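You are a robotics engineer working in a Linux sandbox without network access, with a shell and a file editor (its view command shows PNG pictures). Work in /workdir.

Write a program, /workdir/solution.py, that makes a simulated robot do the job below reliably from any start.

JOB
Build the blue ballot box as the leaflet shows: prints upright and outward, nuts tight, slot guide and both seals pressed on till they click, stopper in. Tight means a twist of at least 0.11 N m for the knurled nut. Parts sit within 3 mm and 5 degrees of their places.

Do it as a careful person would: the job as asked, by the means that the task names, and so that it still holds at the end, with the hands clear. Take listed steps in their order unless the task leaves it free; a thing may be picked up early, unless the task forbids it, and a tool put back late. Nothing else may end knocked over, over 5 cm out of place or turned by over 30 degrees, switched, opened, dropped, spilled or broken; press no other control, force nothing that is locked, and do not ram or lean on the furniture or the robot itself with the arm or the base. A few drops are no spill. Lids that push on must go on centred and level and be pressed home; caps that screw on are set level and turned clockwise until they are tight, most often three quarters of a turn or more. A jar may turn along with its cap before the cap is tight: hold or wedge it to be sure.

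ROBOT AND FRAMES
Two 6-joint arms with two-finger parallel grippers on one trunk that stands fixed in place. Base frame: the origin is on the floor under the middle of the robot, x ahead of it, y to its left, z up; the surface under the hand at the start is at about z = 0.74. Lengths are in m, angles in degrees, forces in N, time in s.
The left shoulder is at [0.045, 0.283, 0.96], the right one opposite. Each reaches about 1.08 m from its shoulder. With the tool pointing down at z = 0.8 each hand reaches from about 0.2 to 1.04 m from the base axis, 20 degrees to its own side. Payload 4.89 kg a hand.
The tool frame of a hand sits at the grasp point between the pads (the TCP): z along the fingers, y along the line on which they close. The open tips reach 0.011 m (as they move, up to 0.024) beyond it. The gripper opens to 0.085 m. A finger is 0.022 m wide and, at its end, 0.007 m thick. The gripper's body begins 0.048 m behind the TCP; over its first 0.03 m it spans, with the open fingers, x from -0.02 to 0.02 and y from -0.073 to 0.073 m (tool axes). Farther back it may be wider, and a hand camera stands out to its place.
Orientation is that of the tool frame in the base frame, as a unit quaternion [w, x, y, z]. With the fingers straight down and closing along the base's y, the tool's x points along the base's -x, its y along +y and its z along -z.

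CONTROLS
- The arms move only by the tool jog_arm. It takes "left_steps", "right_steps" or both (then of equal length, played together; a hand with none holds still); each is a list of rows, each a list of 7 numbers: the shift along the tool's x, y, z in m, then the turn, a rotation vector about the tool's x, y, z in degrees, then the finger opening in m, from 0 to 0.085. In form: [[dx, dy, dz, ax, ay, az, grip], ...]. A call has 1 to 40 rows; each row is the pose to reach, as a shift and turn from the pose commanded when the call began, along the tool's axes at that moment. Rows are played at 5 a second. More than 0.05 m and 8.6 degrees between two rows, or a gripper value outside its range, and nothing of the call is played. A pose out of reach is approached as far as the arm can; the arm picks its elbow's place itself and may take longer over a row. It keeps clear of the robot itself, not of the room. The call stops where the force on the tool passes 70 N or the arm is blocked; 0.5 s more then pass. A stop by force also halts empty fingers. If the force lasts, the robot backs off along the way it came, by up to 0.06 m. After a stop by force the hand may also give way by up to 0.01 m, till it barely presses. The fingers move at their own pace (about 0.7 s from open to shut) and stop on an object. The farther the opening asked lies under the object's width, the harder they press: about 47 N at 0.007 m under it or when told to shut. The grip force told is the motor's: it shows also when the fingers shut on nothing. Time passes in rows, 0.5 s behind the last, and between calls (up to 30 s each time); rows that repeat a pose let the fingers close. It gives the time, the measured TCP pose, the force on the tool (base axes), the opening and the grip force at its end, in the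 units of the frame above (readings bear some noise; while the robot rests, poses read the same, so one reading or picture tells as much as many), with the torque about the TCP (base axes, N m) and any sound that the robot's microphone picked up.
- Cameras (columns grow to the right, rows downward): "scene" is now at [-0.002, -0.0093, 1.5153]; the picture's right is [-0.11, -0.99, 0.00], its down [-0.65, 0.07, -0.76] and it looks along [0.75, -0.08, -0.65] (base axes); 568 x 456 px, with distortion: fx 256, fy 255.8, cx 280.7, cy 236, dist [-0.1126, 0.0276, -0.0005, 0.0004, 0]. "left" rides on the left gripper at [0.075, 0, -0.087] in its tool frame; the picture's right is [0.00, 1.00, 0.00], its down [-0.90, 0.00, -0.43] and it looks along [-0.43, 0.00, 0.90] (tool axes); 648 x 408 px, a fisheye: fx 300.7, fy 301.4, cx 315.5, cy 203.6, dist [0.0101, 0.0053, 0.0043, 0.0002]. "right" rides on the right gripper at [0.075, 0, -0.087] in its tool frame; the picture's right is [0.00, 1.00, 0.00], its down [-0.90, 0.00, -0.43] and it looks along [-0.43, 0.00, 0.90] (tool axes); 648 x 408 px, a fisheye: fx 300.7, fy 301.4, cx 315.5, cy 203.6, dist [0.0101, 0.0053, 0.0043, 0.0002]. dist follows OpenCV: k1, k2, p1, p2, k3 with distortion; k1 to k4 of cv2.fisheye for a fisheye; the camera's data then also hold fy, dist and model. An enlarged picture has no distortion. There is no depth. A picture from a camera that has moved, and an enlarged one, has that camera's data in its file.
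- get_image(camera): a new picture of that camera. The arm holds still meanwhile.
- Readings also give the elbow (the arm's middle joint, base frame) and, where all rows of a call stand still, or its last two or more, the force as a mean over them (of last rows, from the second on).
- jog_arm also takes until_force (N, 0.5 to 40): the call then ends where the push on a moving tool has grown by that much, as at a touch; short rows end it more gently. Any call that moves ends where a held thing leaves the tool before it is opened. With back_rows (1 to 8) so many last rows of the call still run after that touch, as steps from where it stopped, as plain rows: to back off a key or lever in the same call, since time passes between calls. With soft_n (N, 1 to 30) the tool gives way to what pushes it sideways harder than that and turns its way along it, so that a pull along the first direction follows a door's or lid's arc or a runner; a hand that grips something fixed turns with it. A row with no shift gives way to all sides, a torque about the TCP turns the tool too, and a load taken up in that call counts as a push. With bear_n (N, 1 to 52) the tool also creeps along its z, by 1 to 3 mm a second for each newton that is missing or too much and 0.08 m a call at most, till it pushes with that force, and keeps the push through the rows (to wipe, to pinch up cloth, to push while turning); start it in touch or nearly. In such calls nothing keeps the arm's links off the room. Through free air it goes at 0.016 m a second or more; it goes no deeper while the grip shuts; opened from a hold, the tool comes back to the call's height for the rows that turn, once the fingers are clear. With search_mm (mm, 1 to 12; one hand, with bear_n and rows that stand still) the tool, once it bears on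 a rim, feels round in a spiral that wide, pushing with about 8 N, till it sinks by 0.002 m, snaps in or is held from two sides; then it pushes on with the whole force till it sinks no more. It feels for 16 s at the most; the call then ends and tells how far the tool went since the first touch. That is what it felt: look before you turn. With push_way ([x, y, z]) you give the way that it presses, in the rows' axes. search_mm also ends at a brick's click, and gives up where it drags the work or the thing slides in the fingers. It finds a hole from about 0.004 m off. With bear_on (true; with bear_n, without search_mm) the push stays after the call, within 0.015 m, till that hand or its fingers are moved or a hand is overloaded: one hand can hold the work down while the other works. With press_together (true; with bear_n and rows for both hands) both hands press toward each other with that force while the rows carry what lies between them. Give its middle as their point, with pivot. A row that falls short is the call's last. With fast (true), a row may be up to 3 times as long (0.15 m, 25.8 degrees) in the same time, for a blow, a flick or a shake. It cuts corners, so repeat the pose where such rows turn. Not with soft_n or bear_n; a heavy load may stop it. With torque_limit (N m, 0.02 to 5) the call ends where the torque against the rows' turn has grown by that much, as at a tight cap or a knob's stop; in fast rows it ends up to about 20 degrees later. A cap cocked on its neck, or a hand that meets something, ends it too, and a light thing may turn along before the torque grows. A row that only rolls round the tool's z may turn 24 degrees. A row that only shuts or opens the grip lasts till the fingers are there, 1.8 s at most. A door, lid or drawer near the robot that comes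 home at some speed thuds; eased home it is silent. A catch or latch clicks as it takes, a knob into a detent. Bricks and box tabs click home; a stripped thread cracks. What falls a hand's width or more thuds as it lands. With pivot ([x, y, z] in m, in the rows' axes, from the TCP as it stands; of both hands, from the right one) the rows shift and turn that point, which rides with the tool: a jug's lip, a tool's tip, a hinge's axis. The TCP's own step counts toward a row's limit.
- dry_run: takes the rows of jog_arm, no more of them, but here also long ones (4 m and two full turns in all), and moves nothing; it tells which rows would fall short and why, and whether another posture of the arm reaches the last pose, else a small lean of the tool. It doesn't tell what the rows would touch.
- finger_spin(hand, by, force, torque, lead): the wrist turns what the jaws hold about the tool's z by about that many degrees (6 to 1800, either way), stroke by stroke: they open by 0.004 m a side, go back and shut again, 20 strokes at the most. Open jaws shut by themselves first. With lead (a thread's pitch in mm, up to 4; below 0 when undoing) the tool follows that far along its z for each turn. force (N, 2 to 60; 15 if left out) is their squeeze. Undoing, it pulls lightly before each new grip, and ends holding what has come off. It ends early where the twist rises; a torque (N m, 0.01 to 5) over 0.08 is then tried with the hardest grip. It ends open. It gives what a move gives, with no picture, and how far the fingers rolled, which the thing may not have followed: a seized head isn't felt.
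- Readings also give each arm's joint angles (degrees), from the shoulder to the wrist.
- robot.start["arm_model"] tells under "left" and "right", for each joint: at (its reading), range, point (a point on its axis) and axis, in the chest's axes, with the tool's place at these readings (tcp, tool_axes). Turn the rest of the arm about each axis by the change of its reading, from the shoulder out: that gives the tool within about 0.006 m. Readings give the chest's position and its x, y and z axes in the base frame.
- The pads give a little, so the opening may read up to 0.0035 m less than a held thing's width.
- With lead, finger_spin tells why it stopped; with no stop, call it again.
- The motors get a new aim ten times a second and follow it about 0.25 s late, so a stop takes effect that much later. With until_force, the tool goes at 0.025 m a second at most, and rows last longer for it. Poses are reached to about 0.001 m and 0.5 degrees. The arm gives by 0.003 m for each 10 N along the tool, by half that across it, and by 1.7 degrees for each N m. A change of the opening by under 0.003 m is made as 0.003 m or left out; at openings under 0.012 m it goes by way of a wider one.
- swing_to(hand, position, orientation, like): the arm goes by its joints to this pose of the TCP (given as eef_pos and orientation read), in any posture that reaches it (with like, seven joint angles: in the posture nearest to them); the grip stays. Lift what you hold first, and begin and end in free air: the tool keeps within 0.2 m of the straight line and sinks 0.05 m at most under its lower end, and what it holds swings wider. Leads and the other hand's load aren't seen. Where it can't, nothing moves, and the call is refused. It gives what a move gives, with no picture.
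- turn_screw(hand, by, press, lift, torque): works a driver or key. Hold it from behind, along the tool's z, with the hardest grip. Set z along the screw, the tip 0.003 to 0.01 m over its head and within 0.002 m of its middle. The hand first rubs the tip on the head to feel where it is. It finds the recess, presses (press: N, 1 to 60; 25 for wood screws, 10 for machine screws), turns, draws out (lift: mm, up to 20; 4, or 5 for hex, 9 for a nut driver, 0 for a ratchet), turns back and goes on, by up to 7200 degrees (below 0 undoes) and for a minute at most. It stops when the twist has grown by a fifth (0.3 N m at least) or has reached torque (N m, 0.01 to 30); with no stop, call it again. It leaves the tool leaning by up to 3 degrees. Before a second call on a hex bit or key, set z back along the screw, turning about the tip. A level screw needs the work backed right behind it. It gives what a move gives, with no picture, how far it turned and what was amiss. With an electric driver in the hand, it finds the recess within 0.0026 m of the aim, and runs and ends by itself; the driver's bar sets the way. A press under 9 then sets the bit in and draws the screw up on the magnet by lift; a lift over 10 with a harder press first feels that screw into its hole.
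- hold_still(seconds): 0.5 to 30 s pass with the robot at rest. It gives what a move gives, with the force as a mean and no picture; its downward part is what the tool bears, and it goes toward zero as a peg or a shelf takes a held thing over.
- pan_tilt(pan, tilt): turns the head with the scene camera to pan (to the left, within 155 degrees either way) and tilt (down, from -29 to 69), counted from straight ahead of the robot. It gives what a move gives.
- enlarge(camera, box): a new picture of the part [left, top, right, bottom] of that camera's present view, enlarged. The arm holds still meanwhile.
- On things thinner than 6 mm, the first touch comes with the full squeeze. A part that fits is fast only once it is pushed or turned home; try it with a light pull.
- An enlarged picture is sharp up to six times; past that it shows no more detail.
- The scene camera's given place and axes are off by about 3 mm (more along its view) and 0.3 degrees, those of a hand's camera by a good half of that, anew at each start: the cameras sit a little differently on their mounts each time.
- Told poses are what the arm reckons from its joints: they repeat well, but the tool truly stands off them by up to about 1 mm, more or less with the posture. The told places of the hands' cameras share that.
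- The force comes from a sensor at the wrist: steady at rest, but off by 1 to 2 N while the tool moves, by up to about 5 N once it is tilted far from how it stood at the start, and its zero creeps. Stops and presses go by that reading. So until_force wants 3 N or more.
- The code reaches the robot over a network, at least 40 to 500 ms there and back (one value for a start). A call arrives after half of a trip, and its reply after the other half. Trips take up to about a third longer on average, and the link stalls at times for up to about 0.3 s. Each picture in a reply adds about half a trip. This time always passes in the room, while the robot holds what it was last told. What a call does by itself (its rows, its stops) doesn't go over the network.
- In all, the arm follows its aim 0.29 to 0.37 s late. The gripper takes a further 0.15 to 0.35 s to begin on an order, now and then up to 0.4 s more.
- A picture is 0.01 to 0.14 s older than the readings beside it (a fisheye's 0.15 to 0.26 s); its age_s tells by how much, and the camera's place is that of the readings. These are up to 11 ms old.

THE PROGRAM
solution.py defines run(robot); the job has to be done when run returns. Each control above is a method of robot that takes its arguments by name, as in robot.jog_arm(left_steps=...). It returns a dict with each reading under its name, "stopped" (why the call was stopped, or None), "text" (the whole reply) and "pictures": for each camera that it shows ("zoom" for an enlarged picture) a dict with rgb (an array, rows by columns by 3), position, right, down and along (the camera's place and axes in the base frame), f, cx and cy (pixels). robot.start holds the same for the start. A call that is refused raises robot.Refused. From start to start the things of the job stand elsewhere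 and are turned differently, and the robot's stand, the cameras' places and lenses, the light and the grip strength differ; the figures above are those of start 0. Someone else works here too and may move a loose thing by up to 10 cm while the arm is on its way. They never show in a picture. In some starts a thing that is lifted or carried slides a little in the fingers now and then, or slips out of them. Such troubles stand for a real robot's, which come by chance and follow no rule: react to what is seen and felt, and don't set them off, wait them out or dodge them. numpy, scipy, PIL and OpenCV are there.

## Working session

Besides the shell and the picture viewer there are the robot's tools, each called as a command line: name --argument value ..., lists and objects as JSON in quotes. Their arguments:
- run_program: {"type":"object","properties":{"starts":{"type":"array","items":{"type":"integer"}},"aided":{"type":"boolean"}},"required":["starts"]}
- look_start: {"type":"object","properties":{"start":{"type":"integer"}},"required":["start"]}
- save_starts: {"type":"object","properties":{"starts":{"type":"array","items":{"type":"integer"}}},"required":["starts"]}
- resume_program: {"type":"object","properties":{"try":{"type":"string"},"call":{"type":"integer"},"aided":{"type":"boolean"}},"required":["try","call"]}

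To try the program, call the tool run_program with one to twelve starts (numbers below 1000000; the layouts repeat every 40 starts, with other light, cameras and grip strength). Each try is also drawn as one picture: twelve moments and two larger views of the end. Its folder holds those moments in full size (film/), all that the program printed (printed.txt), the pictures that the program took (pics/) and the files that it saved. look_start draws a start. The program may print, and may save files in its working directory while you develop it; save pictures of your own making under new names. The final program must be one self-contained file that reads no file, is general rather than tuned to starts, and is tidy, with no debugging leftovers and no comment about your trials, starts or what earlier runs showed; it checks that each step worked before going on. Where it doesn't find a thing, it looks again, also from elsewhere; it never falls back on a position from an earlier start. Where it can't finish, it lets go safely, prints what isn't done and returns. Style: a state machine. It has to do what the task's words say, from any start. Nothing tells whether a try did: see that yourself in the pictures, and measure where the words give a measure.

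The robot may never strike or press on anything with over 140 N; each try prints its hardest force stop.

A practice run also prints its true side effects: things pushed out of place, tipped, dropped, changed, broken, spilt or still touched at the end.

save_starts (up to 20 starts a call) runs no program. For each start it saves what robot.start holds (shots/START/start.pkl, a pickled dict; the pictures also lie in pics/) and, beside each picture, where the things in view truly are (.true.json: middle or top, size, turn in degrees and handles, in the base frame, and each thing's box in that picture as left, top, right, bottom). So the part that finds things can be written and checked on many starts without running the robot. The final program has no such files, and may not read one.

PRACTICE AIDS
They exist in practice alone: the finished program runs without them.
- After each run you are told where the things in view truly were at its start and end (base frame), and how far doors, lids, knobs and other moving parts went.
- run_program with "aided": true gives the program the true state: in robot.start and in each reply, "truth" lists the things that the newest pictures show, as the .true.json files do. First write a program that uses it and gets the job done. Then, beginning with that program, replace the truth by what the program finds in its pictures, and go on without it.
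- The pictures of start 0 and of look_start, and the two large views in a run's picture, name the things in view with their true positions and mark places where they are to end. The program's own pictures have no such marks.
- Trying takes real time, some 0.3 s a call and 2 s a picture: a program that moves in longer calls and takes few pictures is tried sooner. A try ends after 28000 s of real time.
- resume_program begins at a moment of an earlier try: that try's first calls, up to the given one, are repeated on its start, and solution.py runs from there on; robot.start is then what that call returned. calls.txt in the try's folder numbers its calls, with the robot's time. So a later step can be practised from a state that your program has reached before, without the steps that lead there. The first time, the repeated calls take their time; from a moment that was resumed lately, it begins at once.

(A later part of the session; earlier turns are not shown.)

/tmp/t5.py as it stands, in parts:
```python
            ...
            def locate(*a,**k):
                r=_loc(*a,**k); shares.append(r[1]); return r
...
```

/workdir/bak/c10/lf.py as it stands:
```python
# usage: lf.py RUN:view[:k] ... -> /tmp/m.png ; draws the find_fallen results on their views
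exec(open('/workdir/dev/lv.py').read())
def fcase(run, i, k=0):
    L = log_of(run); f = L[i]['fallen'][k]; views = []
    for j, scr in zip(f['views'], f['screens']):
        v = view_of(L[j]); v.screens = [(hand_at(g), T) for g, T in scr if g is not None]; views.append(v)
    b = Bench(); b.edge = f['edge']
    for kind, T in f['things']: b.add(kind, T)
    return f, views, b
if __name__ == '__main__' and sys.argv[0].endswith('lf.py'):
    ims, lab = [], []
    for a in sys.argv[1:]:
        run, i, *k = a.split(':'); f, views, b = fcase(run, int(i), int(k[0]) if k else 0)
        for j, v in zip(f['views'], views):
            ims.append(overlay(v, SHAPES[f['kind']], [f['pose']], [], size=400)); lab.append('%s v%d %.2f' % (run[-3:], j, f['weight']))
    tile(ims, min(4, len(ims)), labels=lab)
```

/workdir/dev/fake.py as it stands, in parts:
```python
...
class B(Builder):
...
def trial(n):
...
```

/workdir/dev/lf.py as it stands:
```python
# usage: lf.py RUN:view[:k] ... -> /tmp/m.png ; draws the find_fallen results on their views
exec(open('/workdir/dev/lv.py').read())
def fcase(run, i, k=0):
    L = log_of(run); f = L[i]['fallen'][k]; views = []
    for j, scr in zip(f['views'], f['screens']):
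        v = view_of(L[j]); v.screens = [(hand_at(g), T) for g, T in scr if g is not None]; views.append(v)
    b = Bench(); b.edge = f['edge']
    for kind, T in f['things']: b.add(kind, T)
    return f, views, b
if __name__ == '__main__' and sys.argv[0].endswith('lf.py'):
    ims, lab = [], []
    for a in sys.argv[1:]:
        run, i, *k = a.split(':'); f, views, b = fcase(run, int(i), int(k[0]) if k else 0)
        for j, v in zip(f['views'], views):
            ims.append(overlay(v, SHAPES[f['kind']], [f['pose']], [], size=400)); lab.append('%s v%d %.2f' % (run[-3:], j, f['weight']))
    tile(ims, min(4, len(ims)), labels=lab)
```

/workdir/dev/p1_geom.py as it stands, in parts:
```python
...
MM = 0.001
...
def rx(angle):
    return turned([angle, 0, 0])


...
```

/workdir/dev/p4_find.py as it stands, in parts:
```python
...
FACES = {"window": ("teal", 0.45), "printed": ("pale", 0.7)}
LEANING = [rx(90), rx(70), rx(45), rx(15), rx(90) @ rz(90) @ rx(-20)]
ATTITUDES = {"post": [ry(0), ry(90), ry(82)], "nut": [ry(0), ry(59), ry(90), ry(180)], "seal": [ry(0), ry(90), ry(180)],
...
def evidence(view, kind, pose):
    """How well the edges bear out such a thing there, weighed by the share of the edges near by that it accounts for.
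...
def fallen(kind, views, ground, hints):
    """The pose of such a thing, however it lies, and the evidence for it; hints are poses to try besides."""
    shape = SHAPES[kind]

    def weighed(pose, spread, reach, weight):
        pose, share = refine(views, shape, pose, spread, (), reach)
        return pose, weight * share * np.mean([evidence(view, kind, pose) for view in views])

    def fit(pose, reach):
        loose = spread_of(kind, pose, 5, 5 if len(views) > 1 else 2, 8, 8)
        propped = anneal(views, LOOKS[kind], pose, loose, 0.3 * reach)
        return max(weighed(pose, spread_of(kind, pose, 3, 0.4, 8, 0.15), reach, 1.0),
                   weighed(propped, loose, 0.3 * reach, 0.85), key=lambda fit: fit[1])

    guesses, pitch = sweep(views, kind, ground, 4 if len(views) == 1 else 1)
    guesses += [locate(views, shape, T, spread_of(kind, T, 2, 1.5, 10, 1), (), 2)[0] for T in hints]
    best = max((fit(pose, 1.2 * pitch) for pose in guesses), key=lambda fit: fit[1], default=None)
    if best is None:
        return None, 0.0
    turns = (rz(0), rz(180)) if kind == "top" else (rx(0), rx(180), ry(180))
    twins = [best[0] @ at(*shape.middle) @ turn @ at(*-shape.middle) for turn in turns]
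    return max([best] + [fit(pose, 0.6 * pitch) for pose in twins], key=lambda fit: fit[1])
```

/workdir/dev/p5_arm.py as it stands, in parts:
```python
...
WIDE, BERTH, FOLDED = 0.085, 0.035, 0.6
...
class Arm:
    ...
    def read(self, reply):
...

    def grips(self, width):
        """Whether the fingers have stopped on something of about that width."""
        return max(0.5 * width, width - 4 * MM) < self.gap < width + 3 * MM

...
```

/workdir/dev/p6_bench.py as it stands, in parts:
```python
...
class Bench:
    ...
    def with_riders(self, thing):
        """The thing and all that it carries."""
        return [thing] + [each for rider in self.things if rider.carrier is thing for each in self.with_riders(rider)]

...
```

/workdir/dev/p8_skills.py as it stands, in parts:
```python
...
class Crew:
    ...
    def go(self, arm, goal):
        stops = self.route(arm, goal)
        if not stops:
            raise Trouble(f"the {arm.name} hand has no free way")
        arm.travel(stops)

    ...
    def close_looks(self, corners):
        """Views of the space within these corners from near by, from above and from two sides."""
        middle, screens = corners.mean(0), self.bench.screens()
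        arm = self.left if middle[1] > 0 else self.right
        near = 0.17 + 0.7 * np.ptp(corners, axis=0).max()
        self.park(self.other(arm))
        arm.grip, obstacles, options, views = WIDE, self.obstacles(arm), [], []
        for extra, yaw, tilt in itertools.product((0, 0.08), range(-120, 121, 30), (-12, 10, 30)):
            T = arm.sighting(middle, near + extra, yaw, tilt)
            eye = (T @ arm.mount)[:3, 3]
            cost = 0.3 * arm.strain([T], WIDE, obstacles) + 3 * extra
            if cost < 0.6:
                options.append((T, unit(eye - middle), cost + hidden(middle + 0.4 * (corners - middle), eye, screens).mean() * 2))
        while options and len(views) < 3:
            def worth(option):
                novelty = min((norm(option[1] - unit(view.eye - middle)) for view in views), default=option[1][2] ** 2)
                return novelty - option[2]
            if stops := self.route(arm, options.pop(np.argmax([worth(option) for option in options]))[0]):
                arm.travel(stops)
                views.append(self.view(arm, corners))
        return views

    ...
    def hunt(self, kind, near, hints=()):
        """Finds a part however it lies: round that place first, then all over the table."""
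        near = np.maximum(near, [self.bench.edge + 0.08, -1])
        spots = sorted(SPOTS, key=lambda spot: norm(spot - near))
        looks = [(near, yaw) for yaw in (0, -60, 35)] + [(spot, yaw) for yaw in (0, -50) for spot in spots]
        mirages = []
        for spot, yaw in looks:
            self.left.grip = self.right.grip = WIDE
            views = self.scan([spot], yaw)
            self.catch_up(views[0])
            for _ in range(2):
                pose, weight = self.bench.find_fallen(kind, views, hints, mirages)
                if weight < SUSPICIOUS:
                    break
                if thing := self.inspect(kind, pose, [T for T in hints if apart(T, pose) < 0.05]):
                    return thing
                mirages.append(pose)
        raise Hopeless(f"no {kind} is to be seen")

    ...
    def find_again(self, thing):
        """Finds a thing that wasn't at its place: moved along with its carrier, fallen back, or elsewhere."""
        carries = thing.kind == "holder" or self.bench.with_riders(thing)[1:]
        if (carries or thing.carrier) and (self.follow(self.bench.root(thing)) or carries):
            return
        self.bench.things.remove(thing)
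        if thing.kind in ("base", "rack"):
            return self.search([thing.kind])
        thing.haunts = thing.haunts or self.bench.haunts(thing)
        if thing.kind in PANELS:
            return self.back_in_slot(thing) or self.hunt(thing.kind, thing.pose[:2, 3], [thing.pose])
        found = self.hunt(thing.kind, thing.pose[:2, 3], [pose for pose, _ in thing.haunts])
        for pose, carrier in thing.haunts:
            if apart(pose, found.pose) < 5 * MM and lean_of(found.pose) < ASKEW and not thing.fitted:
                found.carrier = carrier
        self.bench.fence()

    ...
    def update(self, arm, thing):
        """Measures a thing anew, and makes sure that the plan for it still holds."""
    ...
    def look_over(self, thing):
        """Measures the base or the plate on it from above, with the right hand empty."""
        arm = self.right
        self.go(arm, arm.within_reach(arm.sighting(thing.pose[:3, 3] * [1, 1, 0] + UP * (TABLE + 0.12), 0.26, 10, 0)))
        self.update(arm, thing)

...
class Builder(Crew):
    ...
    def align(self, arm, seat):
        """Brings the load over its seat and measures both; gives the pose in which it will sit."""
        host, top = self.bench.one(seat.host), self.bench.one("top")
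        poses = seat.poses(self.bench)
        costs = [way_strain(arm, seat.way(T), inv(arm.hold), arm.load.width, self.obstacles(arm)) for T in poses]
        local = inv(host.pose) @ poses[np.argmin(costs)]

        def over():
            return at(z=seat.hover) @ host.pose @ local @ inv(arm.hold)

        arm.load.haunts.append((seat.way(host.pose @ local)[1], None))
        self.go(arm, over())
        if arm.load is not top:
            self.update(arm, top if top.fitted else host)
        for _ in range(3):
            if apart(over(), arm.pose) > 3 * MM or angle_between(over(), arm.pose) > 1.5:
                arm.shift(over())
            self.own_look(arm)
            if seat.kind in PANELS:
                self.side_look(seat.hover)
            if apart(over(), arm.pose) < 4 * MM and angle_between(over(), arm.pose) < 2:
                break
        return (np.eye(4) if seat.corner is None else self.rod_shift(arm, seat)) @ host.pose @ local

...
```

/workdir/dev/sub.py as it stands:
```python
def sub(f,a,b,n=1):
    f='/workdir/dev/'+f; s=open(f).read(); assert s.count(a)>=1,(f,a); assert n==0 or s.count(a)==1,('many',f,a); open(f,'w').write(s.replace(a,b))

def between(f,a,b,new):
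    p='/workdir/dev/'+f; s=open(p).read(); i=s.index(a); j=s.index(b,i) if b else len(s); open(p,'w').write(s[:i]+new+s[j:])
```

```bash
cd /workdir; export OMP_NUM_THREADS=1; cat > /tmp/s.py <<'E'
exec(open('/workdir/dev/sub.py').read())
sub('p4_find.py','''    return max([best] + [fit(pose, 0.6 * pitch) for pose in twins], key=lambda fit: fit[1])
''','''    pose, weight = max([best] + [fit(pose, 0.6 * pitch) for pose in twins], key=lambda fit: fit[1])
    singly = [(view, *locate([view], shape, pose, CAMERA_PLAY, (), 1)) for view in views]
    return pose, max(weight, 0.7 * np.mean([share * evidence(view, kind, T) for view, T, share in singly]))
''')
sub('p4_find.py','''LEANING = [rx(90)''','''CAMERA_PLAY = [0.6 * MM] * 3 + [0.1] * 3
LEANING = [rx(90)''')
sub('p5_arm.py','''    def grips(self, width):''','''    def open_up(self):
        """Has the fingers open wide during the next move, unless they hold something."""
        self.grip = self.grip if self.load else WIDE

    def grips(self, width):''')
sub('p8_skills.py','''        arm.grip, obstacles, options, views = WIDE, self.obstacles(arm), [], []
''','''        arm.open_up()
        obstacles, options, views = self.obstacles(arm), [], []
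''')
sub('p8_skills.py','''            self.left.grip = self.right.grip = WIDE
''','''            self.left.open_up()
            self.right.open_up()
''')
sub('p8_skills.py','''        carries = thing.kind == "holder" or self.bench.with_riders(thing)[1:]
''','''        carries = thing.kind == "holder" or thing.kind == "top" and thing.fitted or self.bench.with_riders(thing)[1:]
''')
sub('p8_skills.py','''        """Measures the base or the plate on it from above, with the right hand empty."""''','''        """Measures the base or the plate on it from high above."""''')
sub('p8_skills.py','''        if arm.load is not top:
            self.update(arm, top if top.fitted else host)
''','''        if arm.load is not top:
            try:
                self.update(arm, top if top.fitted else host)
            except Trouble:
                self.look_over(top if top.fitted else host)
                self.go(arm, over())
''')
E
python3 /tmp/s.py; grep -h "seal 0.08" /tmp/e0.txt /tmp/e1.txt; grep -h TROUBLE runs/03[4-9]*/trace.txt runs/04*/trace.txt | sed -E 's/^ *[0-9]+ +[0-9.]+ TROUBLE //' | sed -E 's/_dropping_travel < //; s/_armed_pick < //' | cut -c1-110 | grep -v "has left the fingers" | sort | uniq -c | sort -rn
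```

```text
seal 0.08 0.12 039_start3013 2
     14 the window panel is hemmed in | tow < take_up < pass_panel < fetch < fit < fit_next < step
     10 the fingers missed the top | close_on < lift < pick < fetch < fit < fit_next < step
      9 no hand can get at the nut | put_aside < fetch < fit < fit_next < step
      8 the right hand has no free way | go < stand_by < lift < put_aside < fetch < fit < fit_next < step
      7 the right hand has no free way | go < align < fit < fit_next < step
      7 the left hand can't get there | play < arrive < travel < go < stand_by < take_up < pass_panel < fetch < fit < 
      7 no hand can get at the seal | put_aside < fetch < fit < fit_next < step
      6 no hand can get at the stopper | put_aside < fetch < fit < fit_next < step
      4 the fingers missed the nut | close_on < lift < pick < fetch < fit < fit_next < step
      4 no nut is to be seen | hunt < find_again < recover < step
      4 list index out of range | one < align < fit < fit_next < step
      3 the window sticks on its way down | insert < fit < fit_next < step
      3 no seal is to be seen | hunt < find_again < recover < step
      2 the window can't be made out in the fingers | measure_load < pass_panel < fetch < fit < fit_next < step
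      2 the top has been moved | update < stand_by < lift < pick < fetch < fit < fit_next < step
      2 the right hand was held up on its way | arrive < shift < press_home < fit_next < step
      2 the guide sticks on its way down | insert < fit < fit_next < step
      2 the fingers missed the stopper | close_on < lift < move_off < put_aside < fetch < fit < fit_next < step
      1 the window has been moved | update < stand_by < take_up < pass_panel < fetch < fit < fit_next < step
      1 the top isn't where it was | update < align < fit < fit_next < step
      1 the stopper sticks on its way down | insert < fit < fit_next < step
      1 the seal isn't where it was | update < stand_by < lift < pick < fetch < fit < fit_next < step
      1 the seal can't be made out in the fingers | measure_load < own_look < align < fit < fit_next < step
      1 the right hand was held up on its way | arrive < travel < close_looks < inspect < hunt < find_again < recover 
      1 the right hand has no free way | go < close_looks < inspect < hunt < find_again < recover < step
      1 the printed has been moved | update < stand_by < take_up < pass_panel < fetch < fit < fit_next < step
      1 the printed doesn't find its opening | insert < fit < fit_next < step
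      1 the nut isn't between the fingers | screw_down < fit_next < step
      1 the fingers missed the seal | close_on < lift < pick < fetch < fit < fit_next < step
      1 the fingers missed the nut | close_on < lift < put_aside < make_room < step
      1 the fingers missed the nut | close_on < lift < move_off < put_aside < make_room < step
      1 the fingers met something on the way to the printed | pinch < take_up < pass_panel < fetch < fit < fit_next < 
      1 the base didn't slide all the way | slide < make_room < step
      1 no window is to be seen | hunt < find_again < recover < step
      1 no printed is to be seen | hunt < find_again < recover < step
      1 no post is to be seen | hunt < find_again < recover < step
      1 no nut is to be seen | hunt < fetch < fit < fit_next < step
      1 <lambda>() got an unexpected keyword argument 'blind' | put_aside < fetch < fit < fit_next < step
```

```bash
cd /workdir; export OMP_NUM_THREADS=1; grep -B3 -A8 "fingers missed the top" runs/049_start5025/trace.txt | cut -c1-150; grep -l "fingers missed the top" runs/0[34]*/trace.txt; python3 dev/lf.py 039_start3013:2; cat dev/resume.sh; cat dev/build.sh; dev/resume.sh 049_start5013 363 SEALS; tail -3 solution.py | cut -c1-100
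```

```text
 254  669.0   stand_by right top at 0.9659 -0.5917 0.7400 yaw -16.19 lean 0.00 tilt 10 spare 14
 257  676.1    see v67 top [0.94] [-0.8  0.5 -0.5] [-0.  -0.1 -0. ]
 259  683.0   pinch -> gap 0.0000
 259  683.0 TROUBLE the fingers missed the top | close_on < lift < pick < _armed_pick < fetch < fit < fit_next < step
 259  683.0 == RECOVER wall 1127 cpu 192
 261  686.6   find_again top
 261  686.6   hunt top [ 0.9651 -0.5911]
 263  689.0    see v68 stopper [0.68, 0.68] [ 0.2 -0.1 -0.6] [0.3 0.4 0.1]
 263  689.0    fallen top ['v68'] hints 1 2.45 1.0260 -0.6486 0.7400 yaw -16.08 lean 0.02 cpu 10.1
 263  689.0   inspect top 1.0260 -0.6486 0.7400 yaw -16.08 lean 0.02
 269  707.8    fallen top ['v69', 'v70', 'v71'] hints 1 2.15 1.0249 -0.6482 0.7410 yaw -16.10 lean 0.04 cpu 13.8
 269  707.8   inspect -> 1.0249 -0.6482 0.7410 yaw -16.10 lean 0.04
runs/034_start2033/trace.txt
runs/034_start2035/trace.txt
runs/035_start3006/trace.txt
runs/036_start3022/trace.txt
runs/049_start5025/trace.txt
#!/bin/sh
# usage: resume.sh run call [STOP_STATE] -> builds solution.py with that checkpoint
cd /workdir; dev/build.sh dev/debug.py
python3 - "$1" "$2" "$3" >> solution.py <<'P'
import sys,glob,pickle,base64
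C=pickle.load(open(glob.glob('runs/%s*/cp.pkl'%sys.argv[1])[0],'rb'))
print("RESUME = '%s'"%base64.b64encode(C[int(sys.argv[2])]).decode()); print("STOP_AT = %r"%(sys.argv[3] or None))
P
#!/bin/sh
# usage: build.sh [extra files]
cd /workdir && cat dev/p[0-9]_*.py "$@" > solution.py && python3 -c "import ast;ast.parse(open('solution.py').read())"
        open('trace.txt', 'w').write('\n'.join(TRACE) + '\n'); open('texts.txt', 'w').write('\n'.joi
RESUME = 'eJzt2nucVePeAPCZmi5ISblXEodCuYWDtFIIo6KEUkdTM7Vn1MyYSyq3pFTMobQl5+R2FEJuSSEtlZBSlIToprtucu
STOP_AT = 'SEALS'
```

View /tmp/m.png

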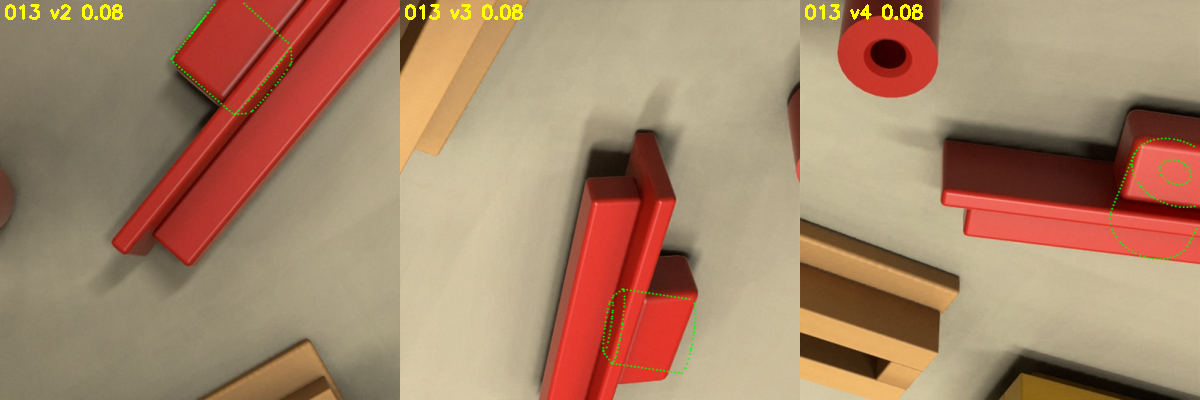

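resume_program --try "049_start5013" --call 363

```text
start 5013: the program ran to its end; ended at 1224 s after 93 calls; force stops 0; side effects: none; picture: runs/050_start5013/film.png
truly, at the start (base frame, m): ballot box base middle [0.838, -0.249, 0.816], turned -178.0 degrees; corner post middle [0.707, 0.08, 0.805], turned -89.0 degrees; corner post middle [0.707, 0.024, 0.805], turned -89.0 degrees; corner post middle [0.708, -0.032, 0.805], turned -89.0 degrees; corner post middle [0.709, -0.088, 0.805], turned -89.0 degrees; window panel middle [0.832, -0.038, 0.803], turned -76.0 degrees; window panel middle [0.867, -0.029, 0.803], turned -76.0 degrees; printed panel middle [0.902, -0.02, 0.803], turned -76.0 degrees; printed panel middle [0.937, -0.011, 0.803], turned -76.0 degrees; ballot box top plate middle [0.926, -0.574, 0.76], turned -96.0 degrees; slot stopper middle [0.728, -0.562, 0.754], turned 107.0 degrees; slot guide middle [0.794, -0.51, 0.749], turned -85.0 degrees; knurled nut middle [0.703, -0.704, 0.747], turned 56.0 degrees; red seal middle [0.71, -0.471, 0.748], turned -85.0 degrees; knurled nut middle [0.954, -0.397, 0.747], turned -97.0 degrees; red seal middle [0.762, -0.396, 0.748], turned 2.0 degrees
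truly, at the end (base frame, m): ballot box base middle [0.816, -0.25, 0.816], turned -164.0 degrees; corner post middle [0.921, -0.288, 0.805], turned -75.0 degrees; corner post middle [0.712, -0.212, 0.805], turned -74.0 degrees; corner post middle [0.747, -0.337, 0.805], turned 18.0 degrees; corner post middle [0.885, -0.163, 0.805], turned -74.0 degrees; window panel middle [0.903, -0.226, 0.805], turned 106.0 degrees; window panel middle [0.73, -0.275, 0.805], turned 106.0 degrees; printed panel middle [0.834, -0.312, 0.805], turned 16.0 degrees; printed panel middle [0.798, -0.187, 0.805], turned -164.0 degrees; ballot box top plate middle [0.817, -0.25, 0.88], turned 16.0 degrees; slot stopper middle [0.728, -0.562, 0.754], turned 107.0 degrees; slot guide middle [0.794, -0.51, 0.749], turned -85.0 degrees; knurled nut middle [0.747, -0.337, 0.871], turned 42.0 degrees; red seal middle [0.71, -0.471, 0.748], turned -85.0 degrees; knurled nut middle [0.92, -0.288, 0.871], turned -104.0 degrees; red seal middle [0.762, -0.396, 0.748], turned 2.0 degrees
 456 1224.3 end wall 1500 cpu 40
```

```bash
cd /workdir; head -12 runs/050_start5013/trace.txt | cut -c1-140; grep -n "==" runs/049_start5025/trace.txt | tail -3; grep -c "open_up" dev/p8_skills.py; dev/resume.sh 049_start5025 554
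```

```text
 363    0.0 == NUTS wall 1060 cpu 0
 363    0.0   stand_by right nut at 0.8043 -0.3733 0.7400 yaw -0.00 lean 0.01 tilt 30 spare 14
 367  955.0    see v0 nut [0.95] [-0.7  0.3 -0.3] [0. 0. 0.]
 369  961.8   pinch -> gap 0.0184
 373  970.4    see v1 top [] [-0.7 -0.6  0. ] [-0.  -0.  -0.2]
 374  970.4    see v2 other [0.89] [-0.4  0.2 -0.5] [ 0.4 -1.5 -0. ]
 375  970.4    see v3 other [0.0] NONE
 376  974.0   settle -> [0.1 0.3 0.3] [ 0.2  0.  -0. ]
 378  979.4   insert -> [-0.3  0.6  4.4] [0.1 0.1 0. ]
 381  983.4    see v4 nut [0.9] [-0.4  0.5 -0.6] [ 0. -0.  0.]
 385  991.5    see v5 nut [0.8, 0.81] [-0.6 -0.5 -0.2] [-0. -0.  0.]
 389 1003.6    see v6 nut [0.84, 0.84] [-0.4  0.   0. ] [ 0. -0.  0.]
306: 546 1495.5 == SEALS wall 2562 cpu 351
313: 554 1515.5 == RECOVER wall 2579 cpu 352
358: 613 1633.5 == GIVE_UP wall 2700 cpu 373
3
```

resume_program --try "049_start5025" --call 554

```text
start 5025: the program ran to its end; ended at 1829 s after 132 calls; force stops 0; side effects: none; picture: runs/051_start5025/film.png
truly, at the start (base frame, m): ballot box base middle [0.788, -0.223, 0.816], turned -97.0 degrees; corner post middle [0.731, 0.139, 0.805], turned -100.0 degrees; corner post middle [0.721, 0.084, 0.805], turned -100.0 degrees; corner post middle [0.711, 0.029, 0.805], turned -100.0 degrees; corner post middle [0.701, -0.026, 0.805], turned -100.0 degrees; window panel middle [0.857, 0.019, 0.803], turned -62.0 degrees; window panel middle [0.888, 0.036, 0.803], turned -62.0 degrees; printed panel middle [0.92, 0.053, 0.803], turned -62.0 degrees; printed panel middle [0.952, 0.071, 0.803], turned -62.0 degrees; ballot box top plate middle [0.965, -0.591, 0.76], turned -16.0 degrees; slot stopper middle [0.829, -0.738,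 0.754], turned 12.0 degrees; slot guide middle [0.97, -0.295, 0.749], turned 62.0 degrees; knurled nut middle [0.79, -0.376, 0.747], turned 86.0 degrees; red seal middle [0.731, -0.436, 0.748], turned 163.0 degrees; knurled nut middle [0.71, -0.597, 0.747], turned -171.0 degrees; red seal middle [0.728, -0.507, 0.748], turned -135.0 degrees
truly, at the end (base frame, m): ballot box base middle [0.787, -0.223, 0.816], turned -97.0 degrees; corner post middle [0.863, -0.142, 0.805], turned -97.0 degrees; corner post middle [0.711, -0.303, 0.805], turned -98.0 degrees; corner post middle [0.84, -0.32, 0.805], turned -96.0 degrees; corner post middle [0.734, -0.125, 0.805], turned -98.0 degrees; window panel middle [0.8, -0.133, 0.805], turned 173.0 degrees; window panel middle [0.776, -0.311, 0.805], turned 172.0 degrees; printed panel middle [0.723, -0.214, 0.805], turned -97.0 degrees; ballot box top plate middle [0.788, -0.223, 0.88], turned 83.0 degrees; slot stopper middle [0.82, -0.227, 0.88], turned 82.0 degrees; slot guide middle [0.82, -0.227, 0.867], turned 82.0 degrees; knurled nut middle [0.863, -0.142, 0.871], turned 12.0 degrees; red seal middle [0.734, -0.125, 0.89], turned -159.0 degrees; knurled nut middle [0.711, -0.304, 0.871], turned 46.0 degrees; red seal middle [0.84, -0.32, 0.89], turned -126.0 degrees; knurled nut middle [0.734, -0.125, 0.871], turned -30.0 degrees
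The ballot box is built.
 686 1828.9 end wall 2064 cpu 88
```

```bash
cd /workdir; cat dev/fake.py; cat dev/fakeall.sh; cat dev/p7_plan.py
```

```text
"""Offline check of planning: a kinematic robot, true poses instead of pictures."""
exec(open('/workdir/dev/layouts.py').read())
import re, traceback
class Fake:
    class Refused(Exception): pass
    def __init__(s, n):
        s.start = start_of(n); s.T = {}; s.g = dict(left=.085, right=.085); s.t = 0; s.calls = 0; s.arms = {}
        for h in ('left', 'right'): s.T[h] = Arm(s, h).pose
        s.floor = None; s.width = {}
    def reply(s, stopped=None, text=''):
        r = dict(stopped=stopped, text=text)
        for h in s.T:
            x, y, z, w = Rotation.from_matrix(s.T[h][:3, :3]).as_quat()
            r.update({h + '_orientation': [w, x, y, z], h + '_eef_pos': s.T[h][:3, 3], h + '_finger_gap': max(s.g[h], s.width.get(h, 0)), h + '_contact_force': [0, 0, 0]})
        return r
    def jog_arm(s, left_steps=None, right_steps=None, until_force=None, torque_limit=None, bear_n=None):
        h, rows = ('left', left_steps) if left_steps else ('right', right_steps); T0 = s.T[h]; a = s.arms[h]; s.calls += 1; s.t += 0.7
        assert 1 <= len(rows) <= 40
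        for r in rows:
            T = T0 @ nudge(r[:6]); d = inv(s.T[h]) @ T; rv = rotvec_of(d)
            assert norm(d[:3, 3]) <= 0.05 and (norm(rv) <= 8.6 or (norm(rv[:2]) < 0.01 and abs(rv[2]) <= 24)), (d[:3, 3], rv)
            s.t += max(0.2, norm(d[:3, 3]) / 0.025 if until_force else 0)
            if a.slack(T) < 0 or abs(a.twist(T)) > 175 or abs(a.twist(T) - a.twist(s.T[h])) > 60:
                print('   !! reach', h, round(a.slack(T), 4), round(a.twist(T)), T[:3, 3]); return s.reply(text='hand out of reach')
            if s.floor is not None and until_force and T[2, 3] < s.floor: return s.reply('force')
            if abs(r[6] - s.g[h]) > 0.002: s.t += 0.8
            s.T[h], s.g[h] = T, r[6]
            if r[6] > s.width.get(h, 0) + 0.003: s.width[h] = 0
        return s.reply('torque' if torque_limit and s.strokes() else None, 'heard: snap' if bear_n else '')
    def strokes(s):
        s.nut.pose = at(z=-0.00072) @ s.nut.pose; return s.nut.pose[2, 3] < 0.8645
    def finger_spin(s, **k): s.t += 18; return s.reply(text='rose to the torque')
class B(Builder):
    def view(s, arm, points):
        s.robot.t += 0.5; return collections.namedtuple('V', 'eye')((arm.pose @ arm.mount)[:3, 3])
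    def measure(s, arm, t): s.robot.t += 0.5; return t.pose
    def measure_load(s, *a): pass
    def inspect(s, kind, pose, hints=()):
        s.close_looks(apply(pose, SHAPES[kind].corners)); return s.bench.add(kind, pose)
    def rod_shift(s, *a): return np.eye(4)
    def close_on(s, arm, thing, grip):
        s.robot.width[arm.name] = 0; f = arm.fingers
        def fingers(g): s.robot.width[arm.name] = grip.width; f(g)
        arm.fingers = fingers; Builder.close_on(s, arm, thing, grip); del arm.fingers
        tilt = lean_of(arm.pose @ DOWN)
        if (abs(tilt - 40) > 1 or inv(arm.hold)[0, 3] > 0) and arm.name == 'left' if thing.kind in PANELS else tilt > 11: s.notes.append('%s%d%s' % (thing.kind, round(tilt), 'x' * int(thing.kind in PANELS and inv(arm.hold)[0, 3] > 0)))
    def insert(s, arm, seat, pose):
        s.robot.floor = (at(z=seat.rest - 0.0005) @ pose @ inv(arm.hold))[2, 3]; Builder.insert(s, arm, seat, pose); s.robot.floor = None
    def set_down(s, arm, pose, blind=False):
        s.notes.append('ASIDE:' + arm.load.kind); s.robot.floor = (pose @ inv(arm.hold))[2, 3]; Builder.set_down(s, arm, pose); s.robot.floor = None
    def screw_down(s, seat):
        s.robot.nut = seat.part; roll = s.right.roll
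        def rolled(*a, **k):
            s.robot.width['right'] = 0.0195; return roll(*a, **k)
        s.right.roll = rolled; Builder.screw_down(s, seat); del s.right.roll; s.robot.width['right'] = 0
    def press_home(s, seat):
        s.robot.floor = seat.part.pose[2, 3] + seat.part.shape.high[2] + 0.024 - 0.002 * (seat.kind == 'stopper'); Builder.press_home(s, seat); s.robot.floor = None
    def slide(s, arm, t, goal):
        s.notes.append('SLIDE:%s(%d,%d,%d)' % (t.kind, *np.round((goal - t.pose)[:2, 3] * 1000), round(wrap(yaw_of(goal) - yaw_of(t.pose))))); Builder.slide(s, arm, t, goal)
fit_near = lambda *a: None
tick_height = lambda *a: 0.02
Arm.calibrate = lambda s: None
def trial(n):
    r = Fake(n); job = Job(r); b = job.builder = B(r); b.notes = []; r.arms = dict(left=b.left, right=b.right); t0 = time.process_time()
    b.scan(SPOTS); bench = job.bench = b.bench = bench_of(n); bench.edge = min(t.pose[0, 3] for t in bench.things) - 0.06
    bench.edge = float(np.clip(bench.one('holder').pose[0, 3] - 0.11, 0.55, 0.64))
    rng = np.random.default_rng(n); bench.fence()
    def scatter(kind, x, y):
        while True:
            P = at(bench.edge + rng.uniform(*x), rng.uniform(*y) + bench.one('base').pose[1, 3], TABLE) @ rz(rng.uniform(-100, -80))
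            if clearance(SHAPES[kind].boxes(P), bench.boxes()) > 0.015: return bench.add(kind, P)
    if not bench.all('stand'): scatter('stand', (0.13, 0.19), (-0.44, -0.33))
    while len(bench.all('nut')) < 4: scatter('nut', (0.04, 0.36), (-0.45, 0.1))
    job.state = State.MAKE_ROOM
    try: job.run()
    except Exception: traceback.print_exc()
    print(n, 't', int(r.t), 'calls', r.calls, 'cpu', int(time.process_time() - t0), *b.notes, flush=True)
if __name__ == '__main__':
    for n in map(int, sys.argv[1:]): trial(n)
export OMP_NUM_THREADS=1; cd /workdir
(python3 dev/fake.py $(seq 0 2 39) > /tmp/fa.txt 2>&1 &  python3 dev/fake.py $(seq 1 2 39) > /tmp/fb.txt 2>&1; wait)
echo built $(cat /tmp/fa.txt /tmp/fb.txt | grep -c "is built"); cat /tmp/fa.txt /tmp/fb.txt | grep -v "is built" | grep -v "^[0-9]* t " | sort | uniq -c | sort -rn | head -8 | cut -c1-150
cat /tmp/fa.txt /tmp/fb.txt | grep -A1 "Not done" | grep "^[0-9]* t " | cut -c1-120 | head -5
cat /tmp/fa.txt /tmp/fb.txt | grep "^[0-9]* t " | tr ' ' '\n' | grep -E "^[a-z]+[0-9]+x?$" | sort | uniq -c | tr -s ' \n' ' '


# ---------------------------------------------------------------- planning

def way_strain(arm, way, tool, width, obstacles):
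    """How awkward it is to carry a part along that way and let go at its end; tool is the hand's pose on it."""
    poses = [pose @ tool for pose in way]
    return arm.strain(poses[:-1] + approach(poses[-1]), width + 8 * MM, obstacles) if way else 0.0


def best_grip(arm, thing, grips, ways, here, there):
    """The easiest grip that takes the thing from among the boxes here along one of the ways among those there."""
    best, choice, easiest_way = np.inf, None, 0.0
    for grip in sorted(grips, key=lambda grip: grip.cost):
        if grip.cost + easiest_way >= best:
            break
        T = thing.pose @ grip.pose
        taking = grip.cost + arm.strain(lifting(thing.kind, T), grip.width + grip.spare, here)
        if taking + easiest_way < best:
            costs = [way_strain(arm, way, grip.pose, grip.width, there) for way in ways]
            if taking + min(costs) < best:
                best, choice, easiest_way = taking + min(costs), (grip, ways[np.argmin(costs)]), 0.8 * min(costs)
    return choice


def can_take(arm, thing, obstacles, grips=None):
    return any(arm.strain(lifting(thing.kind, thing.pose @ grip.pose), grip.width + grip.spare, obstacles) < np.inf
               for grip in grips or GRIPS[thing.kind])


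def sliding(start, goal, step=0.01):
    """Poses along the table from start to goal."""
    shift, turn = (goal - start)[:3, 3], wrap(yaw_of(goal) - yaw_of(start))
    count = int(max(norm(shift) / step, abs(turn) * 0.002 / step)) + 1
    return [at(*shift * s) @ start @ rz(turn * s) for s in np.arange(1, count + 1) / count]


def swept(shape, start, goal):
    return np.vstack([shape.boxes(T) for T in sliding(start, goal, 0.015)])


def slides(pose, distance, turn, step):
    """Poses round this one within that distance and turn, each with its cost, the nearest first."""
    line = step * np.arange(-int(distance / step), int(distance / step) + 1)
    moves = [(np.hypot(x, y) + 0.002 * abs(a), x, y, a) for x in line for y in line for a in range(-turn, turn + 1, 5)
             if np.hypot(x, y) <= distance]
    return ((cost, at(x, y) @ pose @ rz(a)) for cost, x, y, a in sorted(moves))


def can_slide(bench, thing, goal, fixtures, berth=8 * MM):
    """Whether the thing stays on the table and keeps off the fixtures on its way to the goal."""
    margin = min(berth, clearance(thing.boxes(), fixtures) - MM)
    return (apply(goal, thing.shape.corners)[:, 0].min() > bench.edge + 0.01
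            and clearance(swept(thing.shape, thing.pose, goal), fixtures) > margin)


def sliding_grip(bench, arm, thing, goal, cleared=()):
    """The grip by which to slide a thing to the goal, on its leading side if the hand can; None if there is none.

    Once the posts stand, the box is drawn by the post that leads straight ahead, so that this isn't twisted.
    """
    move = apply(inv(thing.pose), goal[:3, 3])[:2]
    grips = [grip._replace(cost=grip.cost + 1 - unit(grip.pose[:2, 3]) @ unit(move)) for grip in GRIPS[thing.kind]]
    if len(bench.with_posts(thing)) > len(CORNERS):
        ahead = [corner for corner in CORNERS if norm(move - norm(move) * unit(np.array(corner))) < 8 * MM]
        grips = [grip for corner in ahead for grip in corner_grips(*corner)]
    here, there = bench.boxes(*cleared), bench.boxes(*cleared, *bench.with_riders(thing))
    choice = best_grip(arm, thing, grips, [sliding(thing.pose, goal, 0.015)], here, there)
    return choice and choice[0]


def can_build(arm, seats, pose, margin):
    """Whether the arm, pointing down, can work at every rod and side of a base that stands there."""
    if any(arm.slack(pose @ site(x, y, 200) @ DOWN) < margin for x, y in CORNERS):
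        return False
    for seat in seats:
        if seat.kind in PANELS:
            tools = [seat.way(T)[0] @ taking_over(seat.kind).pose for T in all_round(seat.symmetry, pose @ seat.pose)]
            if not any(arm.slack(T) > margin and abs(arm.twist(T)) < 172 - 600 * margin for T in tools):
                return False
    return True


def small_parts(bench):
    return [thing for kind in ("nut", "seal", "guide", "stopper") for thing in bench.loose(kind)]


def base_place(bench, arm, seats):
    """Where to build: where the base stands, or else the place in reach that is easiest to slide it to."""
    base = bench.one("base")
    hemmed_in = [thing for thing in small_parts(bench) if not can_take(arm, thing, bench.boxes(thing))]
    lasting = bench.boxes(base, bench.one("top"), *bench.all("post"), *small_parts(bench))

    def leaves_room(pose):
        return all(can_take(arm, thing, np.vstack([lasting, FINISHED.boxes(pose)])) for thing in hemmed_in
                   if clearance(BASE.boxes(pose), thing.boxes()) < 0.05)

    if can_build(arm, seats, base.pose, 8 * MM) and leaves_room(base.pose):
        return base.pose
    small = [thing for thing in small_parts(bench) if thing not in hemmed_in]
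    fixtures = bench.boxes(base, *small)
    for slack, berth in ((14 * MM, 8 * MM), (10 * MM, 2 * MM)):
        best, choice = np.inf, None
        for cost, pose in slides(base.pose, 0.24, 45, 0.012):
            if cost >= best:
                break
            if can_build(arm, seats, pose, slack) and can_slide(bench, base, pose, fixtures, berth) and leaves_room(pose):
                path = swept(BASE, base.pose, pose)
                cost += 0.03 * sum(clearance(path, thing.boxes()) < 8 * MM for thing in small)
                if cost < best and sliding_grip(bench, arm, base, pose, small):
                    best, choice = cost, pose
        if choice is not None:
            return choice
    raise Trouble("there is no room for the base within reach")


def place_apart(bench, arm, thing):
    """Where to slide the box so that the hands have more room at a part beside it; None if that is no help."""
    base = bench.one("base")
    fixtures = bench.boxes(*bench.with_riders(base))

    def room(pose):
        return clearance(FINISHED.boxes(pose), thing.boxes())

    if -0.01 < room(base.pose) < 0.045:
        for wanted in (0.048, room(base.pose) + 0.015):
            for distance, pose in slides(base.pose, 0.15, 0, 0.008):
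                if (distance > 0.025 and room(pose) > wanted and can_build(arm, box_seats(), pose, 8 * MM)
                        and can_slide(bench, base, pose, fixtures, 4 * MM) and sliding_grip(bench, arm, base, pose)):
                    return pose
    return None


def rack_place(bench, arm):
    """Where the rack has to stand for its panels to be in reach, with as small a move as will do."""
    rack = bench.one("rack")
    family = bench.with_riders(rack)
    fixtures = bench.boxes(*family, *small_parts(bench))

    def in_reach(pose, panel, margin):
        ways = (lifting(panel.kind, pose @ inv(rack.pose) @ panel.pose @ grip.pose) for grip in GRIPS[panel.kind])
        return any(min(map(arm.slack, way)) > margin and arm.strain(way, SPARE, fixtures) < np.inf for way in ways)

    if all(in_reach(rack.pose, panel, 7 * MM) for panel in family[1:]):
        return rack.pose
    for margin in (16 * MM, 9 * MM):
        for _, pose in slides(rack.pose @ rack.origin, 0.038, 20, 0.007):
            if all(in_reach(pose, panel, margin) for panel in family[:0:-1]) and can_slide(bench, rack, pose, fixtures):
                return pose
    raise Trouble("the panels are out of reach")


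def in_the_way(bench, arm, goal):
    """A small part that lies where the base has to go, or that the finished box would shut in."""
    base = bench.one("base")
    path, box = swept(BASE, base.pose, goal), FINISHED.boxes(goal)
    for thing in small_parts(bench):
        blocks = goal is not base.pose and clearance(path, thing.boxes()) < 8 * MM
        shut_in = not can_take(arm, thing, np.vstack([bench.boxes(thing, base), box]))
        if (blocks or shut_in) and can_take(arm, thing, bench.boxes(thing)):
            return thing
    return None


def free_spots(bench, arm, thing, avoid):
    """Free spots from which the arm can take the thing however it is turned: the nearest, and some farther off."""
    half = max(thing.shape.high - thing.shape.low) / 2
    footprint = Shape([block(0.8 * half / MM, 0.8 * half / MM, (0, 20))])
    others, turns = np.vstack([bench.boxes(thing), avoid]), () if thing.kind in PANELS else (0, 45, 90, 135)

    def is_free(T):
        return (arm.slack(at(z=0.1) @ T @ DOWN) > 0.03 and clearance(footprint.boxes(T), others) > 0.025
                and all(can_take(arm, Thing(thing.kind, T @ rz(turn)), others) for turn in turns))

    grid = [at(bench.edge + x, y, TABLE) for x in np.arange(0.05 + half / 2, 0.4, 0.04) for y in np.arange(-0.72, 0.3, 0.04)]
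    spots = list(itertools.islice(filter(is_free, sorted(grid, key=lambda T: apart(T, thing.pose))), 44))
    return spots[:8] + spots[11::4]


def easiest(arm, ways, obstacles):
    """The way along which the hand carries its load most easily; None if it can take none."""
    costs = [way_strain(arm, way, inv(arm.hold), arm.load.width, obstacles) for way in ways]
    return ways[np.argmin(costs)] if min(costs, default=np.inf) < np.inf else None


def placings(thing, spots, attitude):
    """The ways to set the thing down on these spots in that attitude."""
    poses = [T @ resting(thing.shape, attitude) for spot in spots for T in all_round(45, spot @ rz(yaw_of(thing.pose)))]
    return [[at(z=0.025) @ T, at(z=4 * MM * (lean_of(T) > 1)) @ T] for T in poses]


def stopovers(arm, thing, spots, attitude, obstacles):
    """The ways to set the thing down in that attitude so that it can be taken again and set upright."""
    def ends_well(grip):
        return any(can_take(arm, Thing(thing.kind, T), NOTHING, [grip]) for T in all_round(90, spots[0]))

    grips = sorted(turning_grips(Thing(thing.kind, attitude), ry(0), 0), key=lambda grip: grip.cost)
    onward = list(itertools.islice(filter(ends_well, grips), 8))
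    return [way for way in placings(thing, spots, attitude) if can_take(arm, Thing(thing.kind, way[-1]), obstacles, onward)]


def righting(arm, thing, spots, obstacles):
    """The grip and the way by which the thing gets upright onto a free spot, or to where it can be set upright from."""
    spins, (x, y, z) = [0], thing.pose[2, :3]
    if thing.kind in ROUND:
        spins = range(0, 180, 15) if abs(z) > 0.8 else [np.degrees(np.arctan2(y, x))]
    grips = GRIPS[thing.kind] + [grip for spin in spins for grip in turning_grips(thing, ry(0), spin)]
    choice = best_grip(arm, thing, grips, placings(thing, spots, ry(0)), obstacles, obstacles)
    for attitude in HALFWAY.get(thing.kind, [ry(90), ry(-90)]):
        if not choice and lean_of(thing.pose) > 20:
            ways = stopovers(arm, thing, spots, attitude, obstacles)
            for spin in spins if ways else ():
                spun = [[T @ rz(-spin) for T in way] for way in ways]
                choice = choice or best_grip(arm, thing, turning_grips(thing, attitude, spin), spun, obstacles, obstacles)
    return choice


def removal(arm, thing, spots, obstacles):
    """The grip and the way by which a thing that can't be turned where it lies at least gets onto a free spot."""
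    ways = stopovers(arm, thing, spots, thing.pose, obstacles) or placings(thing, spots, thing.pose)
    return best_grip(arm, thing, rough_grips(thing), ways, obstacles, obstacles)


def towing_way(bench, arm, panel, obstacles, fixtures):
    """The poses along which to drag a fallen panel past the fixtures, till it juts out where the arm can take it.

    It may go on riding over a low slab that it lies on, but can't climb that again.
    """
    shadow = Shape([block(panel.shape.high[0] / MM, PANEL_HIGH / 2, 200)])
    start = levelled(at(*apply(panel.pose, panel.shape.middle)) @ rz(yaw_of(panel.pose)), TABLE)
    lying = resting(panel.shape, rx(90))
    under = np.array([clearance(shadow.boxes(start), box[None]) < 0 for box in fixtures])
    least = np.where(fixtures[under, 2] < TABLE + 9 * MM, -MM, -np.inf)

    def pose_of(cell):
        return at(0.012 * cell[0], 0.012 * cell[1]) @ start @ rz(10 * cell[2])

    def room(cell):
        pose = pose_of(cell)
        gaps = [clearance(shadow.boxes(pose), boxes) for boxes in (fixtures[~under], *fixtures[under, None])]
        return np.array([min(gaps[0], pose[0, 3] - bench.edge - 0.025, 0.45 - abs(pose[1, 3])), *np.maximum(gaps[1:], least)])

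    moves = [sign * way for way in np.eye(3, dtype=int) for sign in (-1, 1)]
    before, queue = {(0, 0, 0): None}, collections.deque([((0, 0, 0), room((0, 0, 0)))])
    while queue:
        cell, here = queue.popleft()
        there = Thing(panel.kind, pose_of(cell) @ lying)
        juts = bench.edge - apply(there.pose, panel.shape.corners)[:, 0].min()
        if cell != (0, 0, 0) and juts > 0.028 and can_take(arm, there, obstacles, edge_grips(there)):
            way = []
            while cell:
                way, cell = [pose_of(cell)] + way, before[cell]
            return way
        for following in (tuple(cell + move) for move in moves):
            if following not in before and abs(following[2]) < 10 and all((free := room(following)) >= np.minimum(4 * MM, here)):
                before[following] = cell
                queue.append((following, free))
    return None


def holder_place(bench, arm, panel):
    """Where to slide the empty post holder, a little way off, so that a fallen panel can be dragged past it; or None."""
    holder = bench.one("holder")
    others = bench.boxes(holder, panel, *small_parts(bench))
    for turn, heading in itertools.product((0, 20, -20), range(0, 360, 30)):
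        pose = holder.pose @ holder.origin @ rz(heading) @ at(0.036) @ rz(turn - heading)
        fixtures = np.vstack([others, HOLDER.boxes(pose)])
        if (all(can_slide(bench, holder, pose, boxes, 3 * MM) for boxes in (bench.boxes(holder, panel), panel.boxes()))
                and towing_way(bench, arm, panel, fixtures, fixtures) and sliding_grip(bench, arm, holder, pose)):
            return pose
    return None


def handover_pose(left, right, edge, obstacles):
    """Where the left hand holds out its panel, slanted and turned as little as the two hands allow."""
    middle, grip = at(*left.load.shape.middle), taking_over(left.load.kind)

    def cost(pose):
        giving, taking = pose @ inv(left.hold), pose @ grip.pose
        steepness = max(0, lean_of(giving @ DOWN) - 55) / 10 + lean_of(pose) / 30 + abs(wrap(yaw_of(pose) + 90)) / 40
        return (steepness + left.strain([giving], left.gap, obstacles)
                + right.strain(approach(taking)[:3], 0.02, np.vstack([obstacles, hand_shape(left.gap).boxes(giving)])) / 4)

    return min((at(edge + 0.12, 0.05, 0.92) @ middle @ rz(turn - 90) @ ry(slant) @ inv(middle)
                for turn in (0, -20, 20) for slant in range(0, 71, 10)), key=cost)
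```

```bash
cd /workdir; export OMP_NUM_THREADS=1; cat > /tmp/ff.py <<'E'
import sys; ns=list(map(int,sys.argv[1:])); sys.argv=['x']; __name__='x'
exec(open('/workdir/dev/fake.py').read())
def measure(s, arm, t):
    s.robot.t += 0.5
    return None if sys._getframe(2).f_code.co_name=='align' else t.pose
B.measure=measure
for n in ns: trial(n)
E
(python3 /tmp/ff.py $(seq 0 2 39) > /tmp/fa.txt 2>&1 &  python3 /tmp/ff.py $(seq 1 2 39) > /tmp/fb.txt 2>&1; wait); cat /tmp/fa.txt /tmp/fb.txt | grep -c "is built"; cat /tmp/fa.txt /tmp/fb.txt | grep -v "is built" | grep -v "^[0-9]* t " | sort | uniq -c | sort -rn | head; head -4 /tmp/fa.txt
```

```text
40
The ballot box is built.
0 t 1150 calls 387 cpu 12 ASIDE:nut SLIDE:base(-120,-24,0) post20 nut20 nut30 seal30
The ballot box is built.
2 t 1109 calls 370 cpu 5 SLIDE:base(-48,0,0) top24
```

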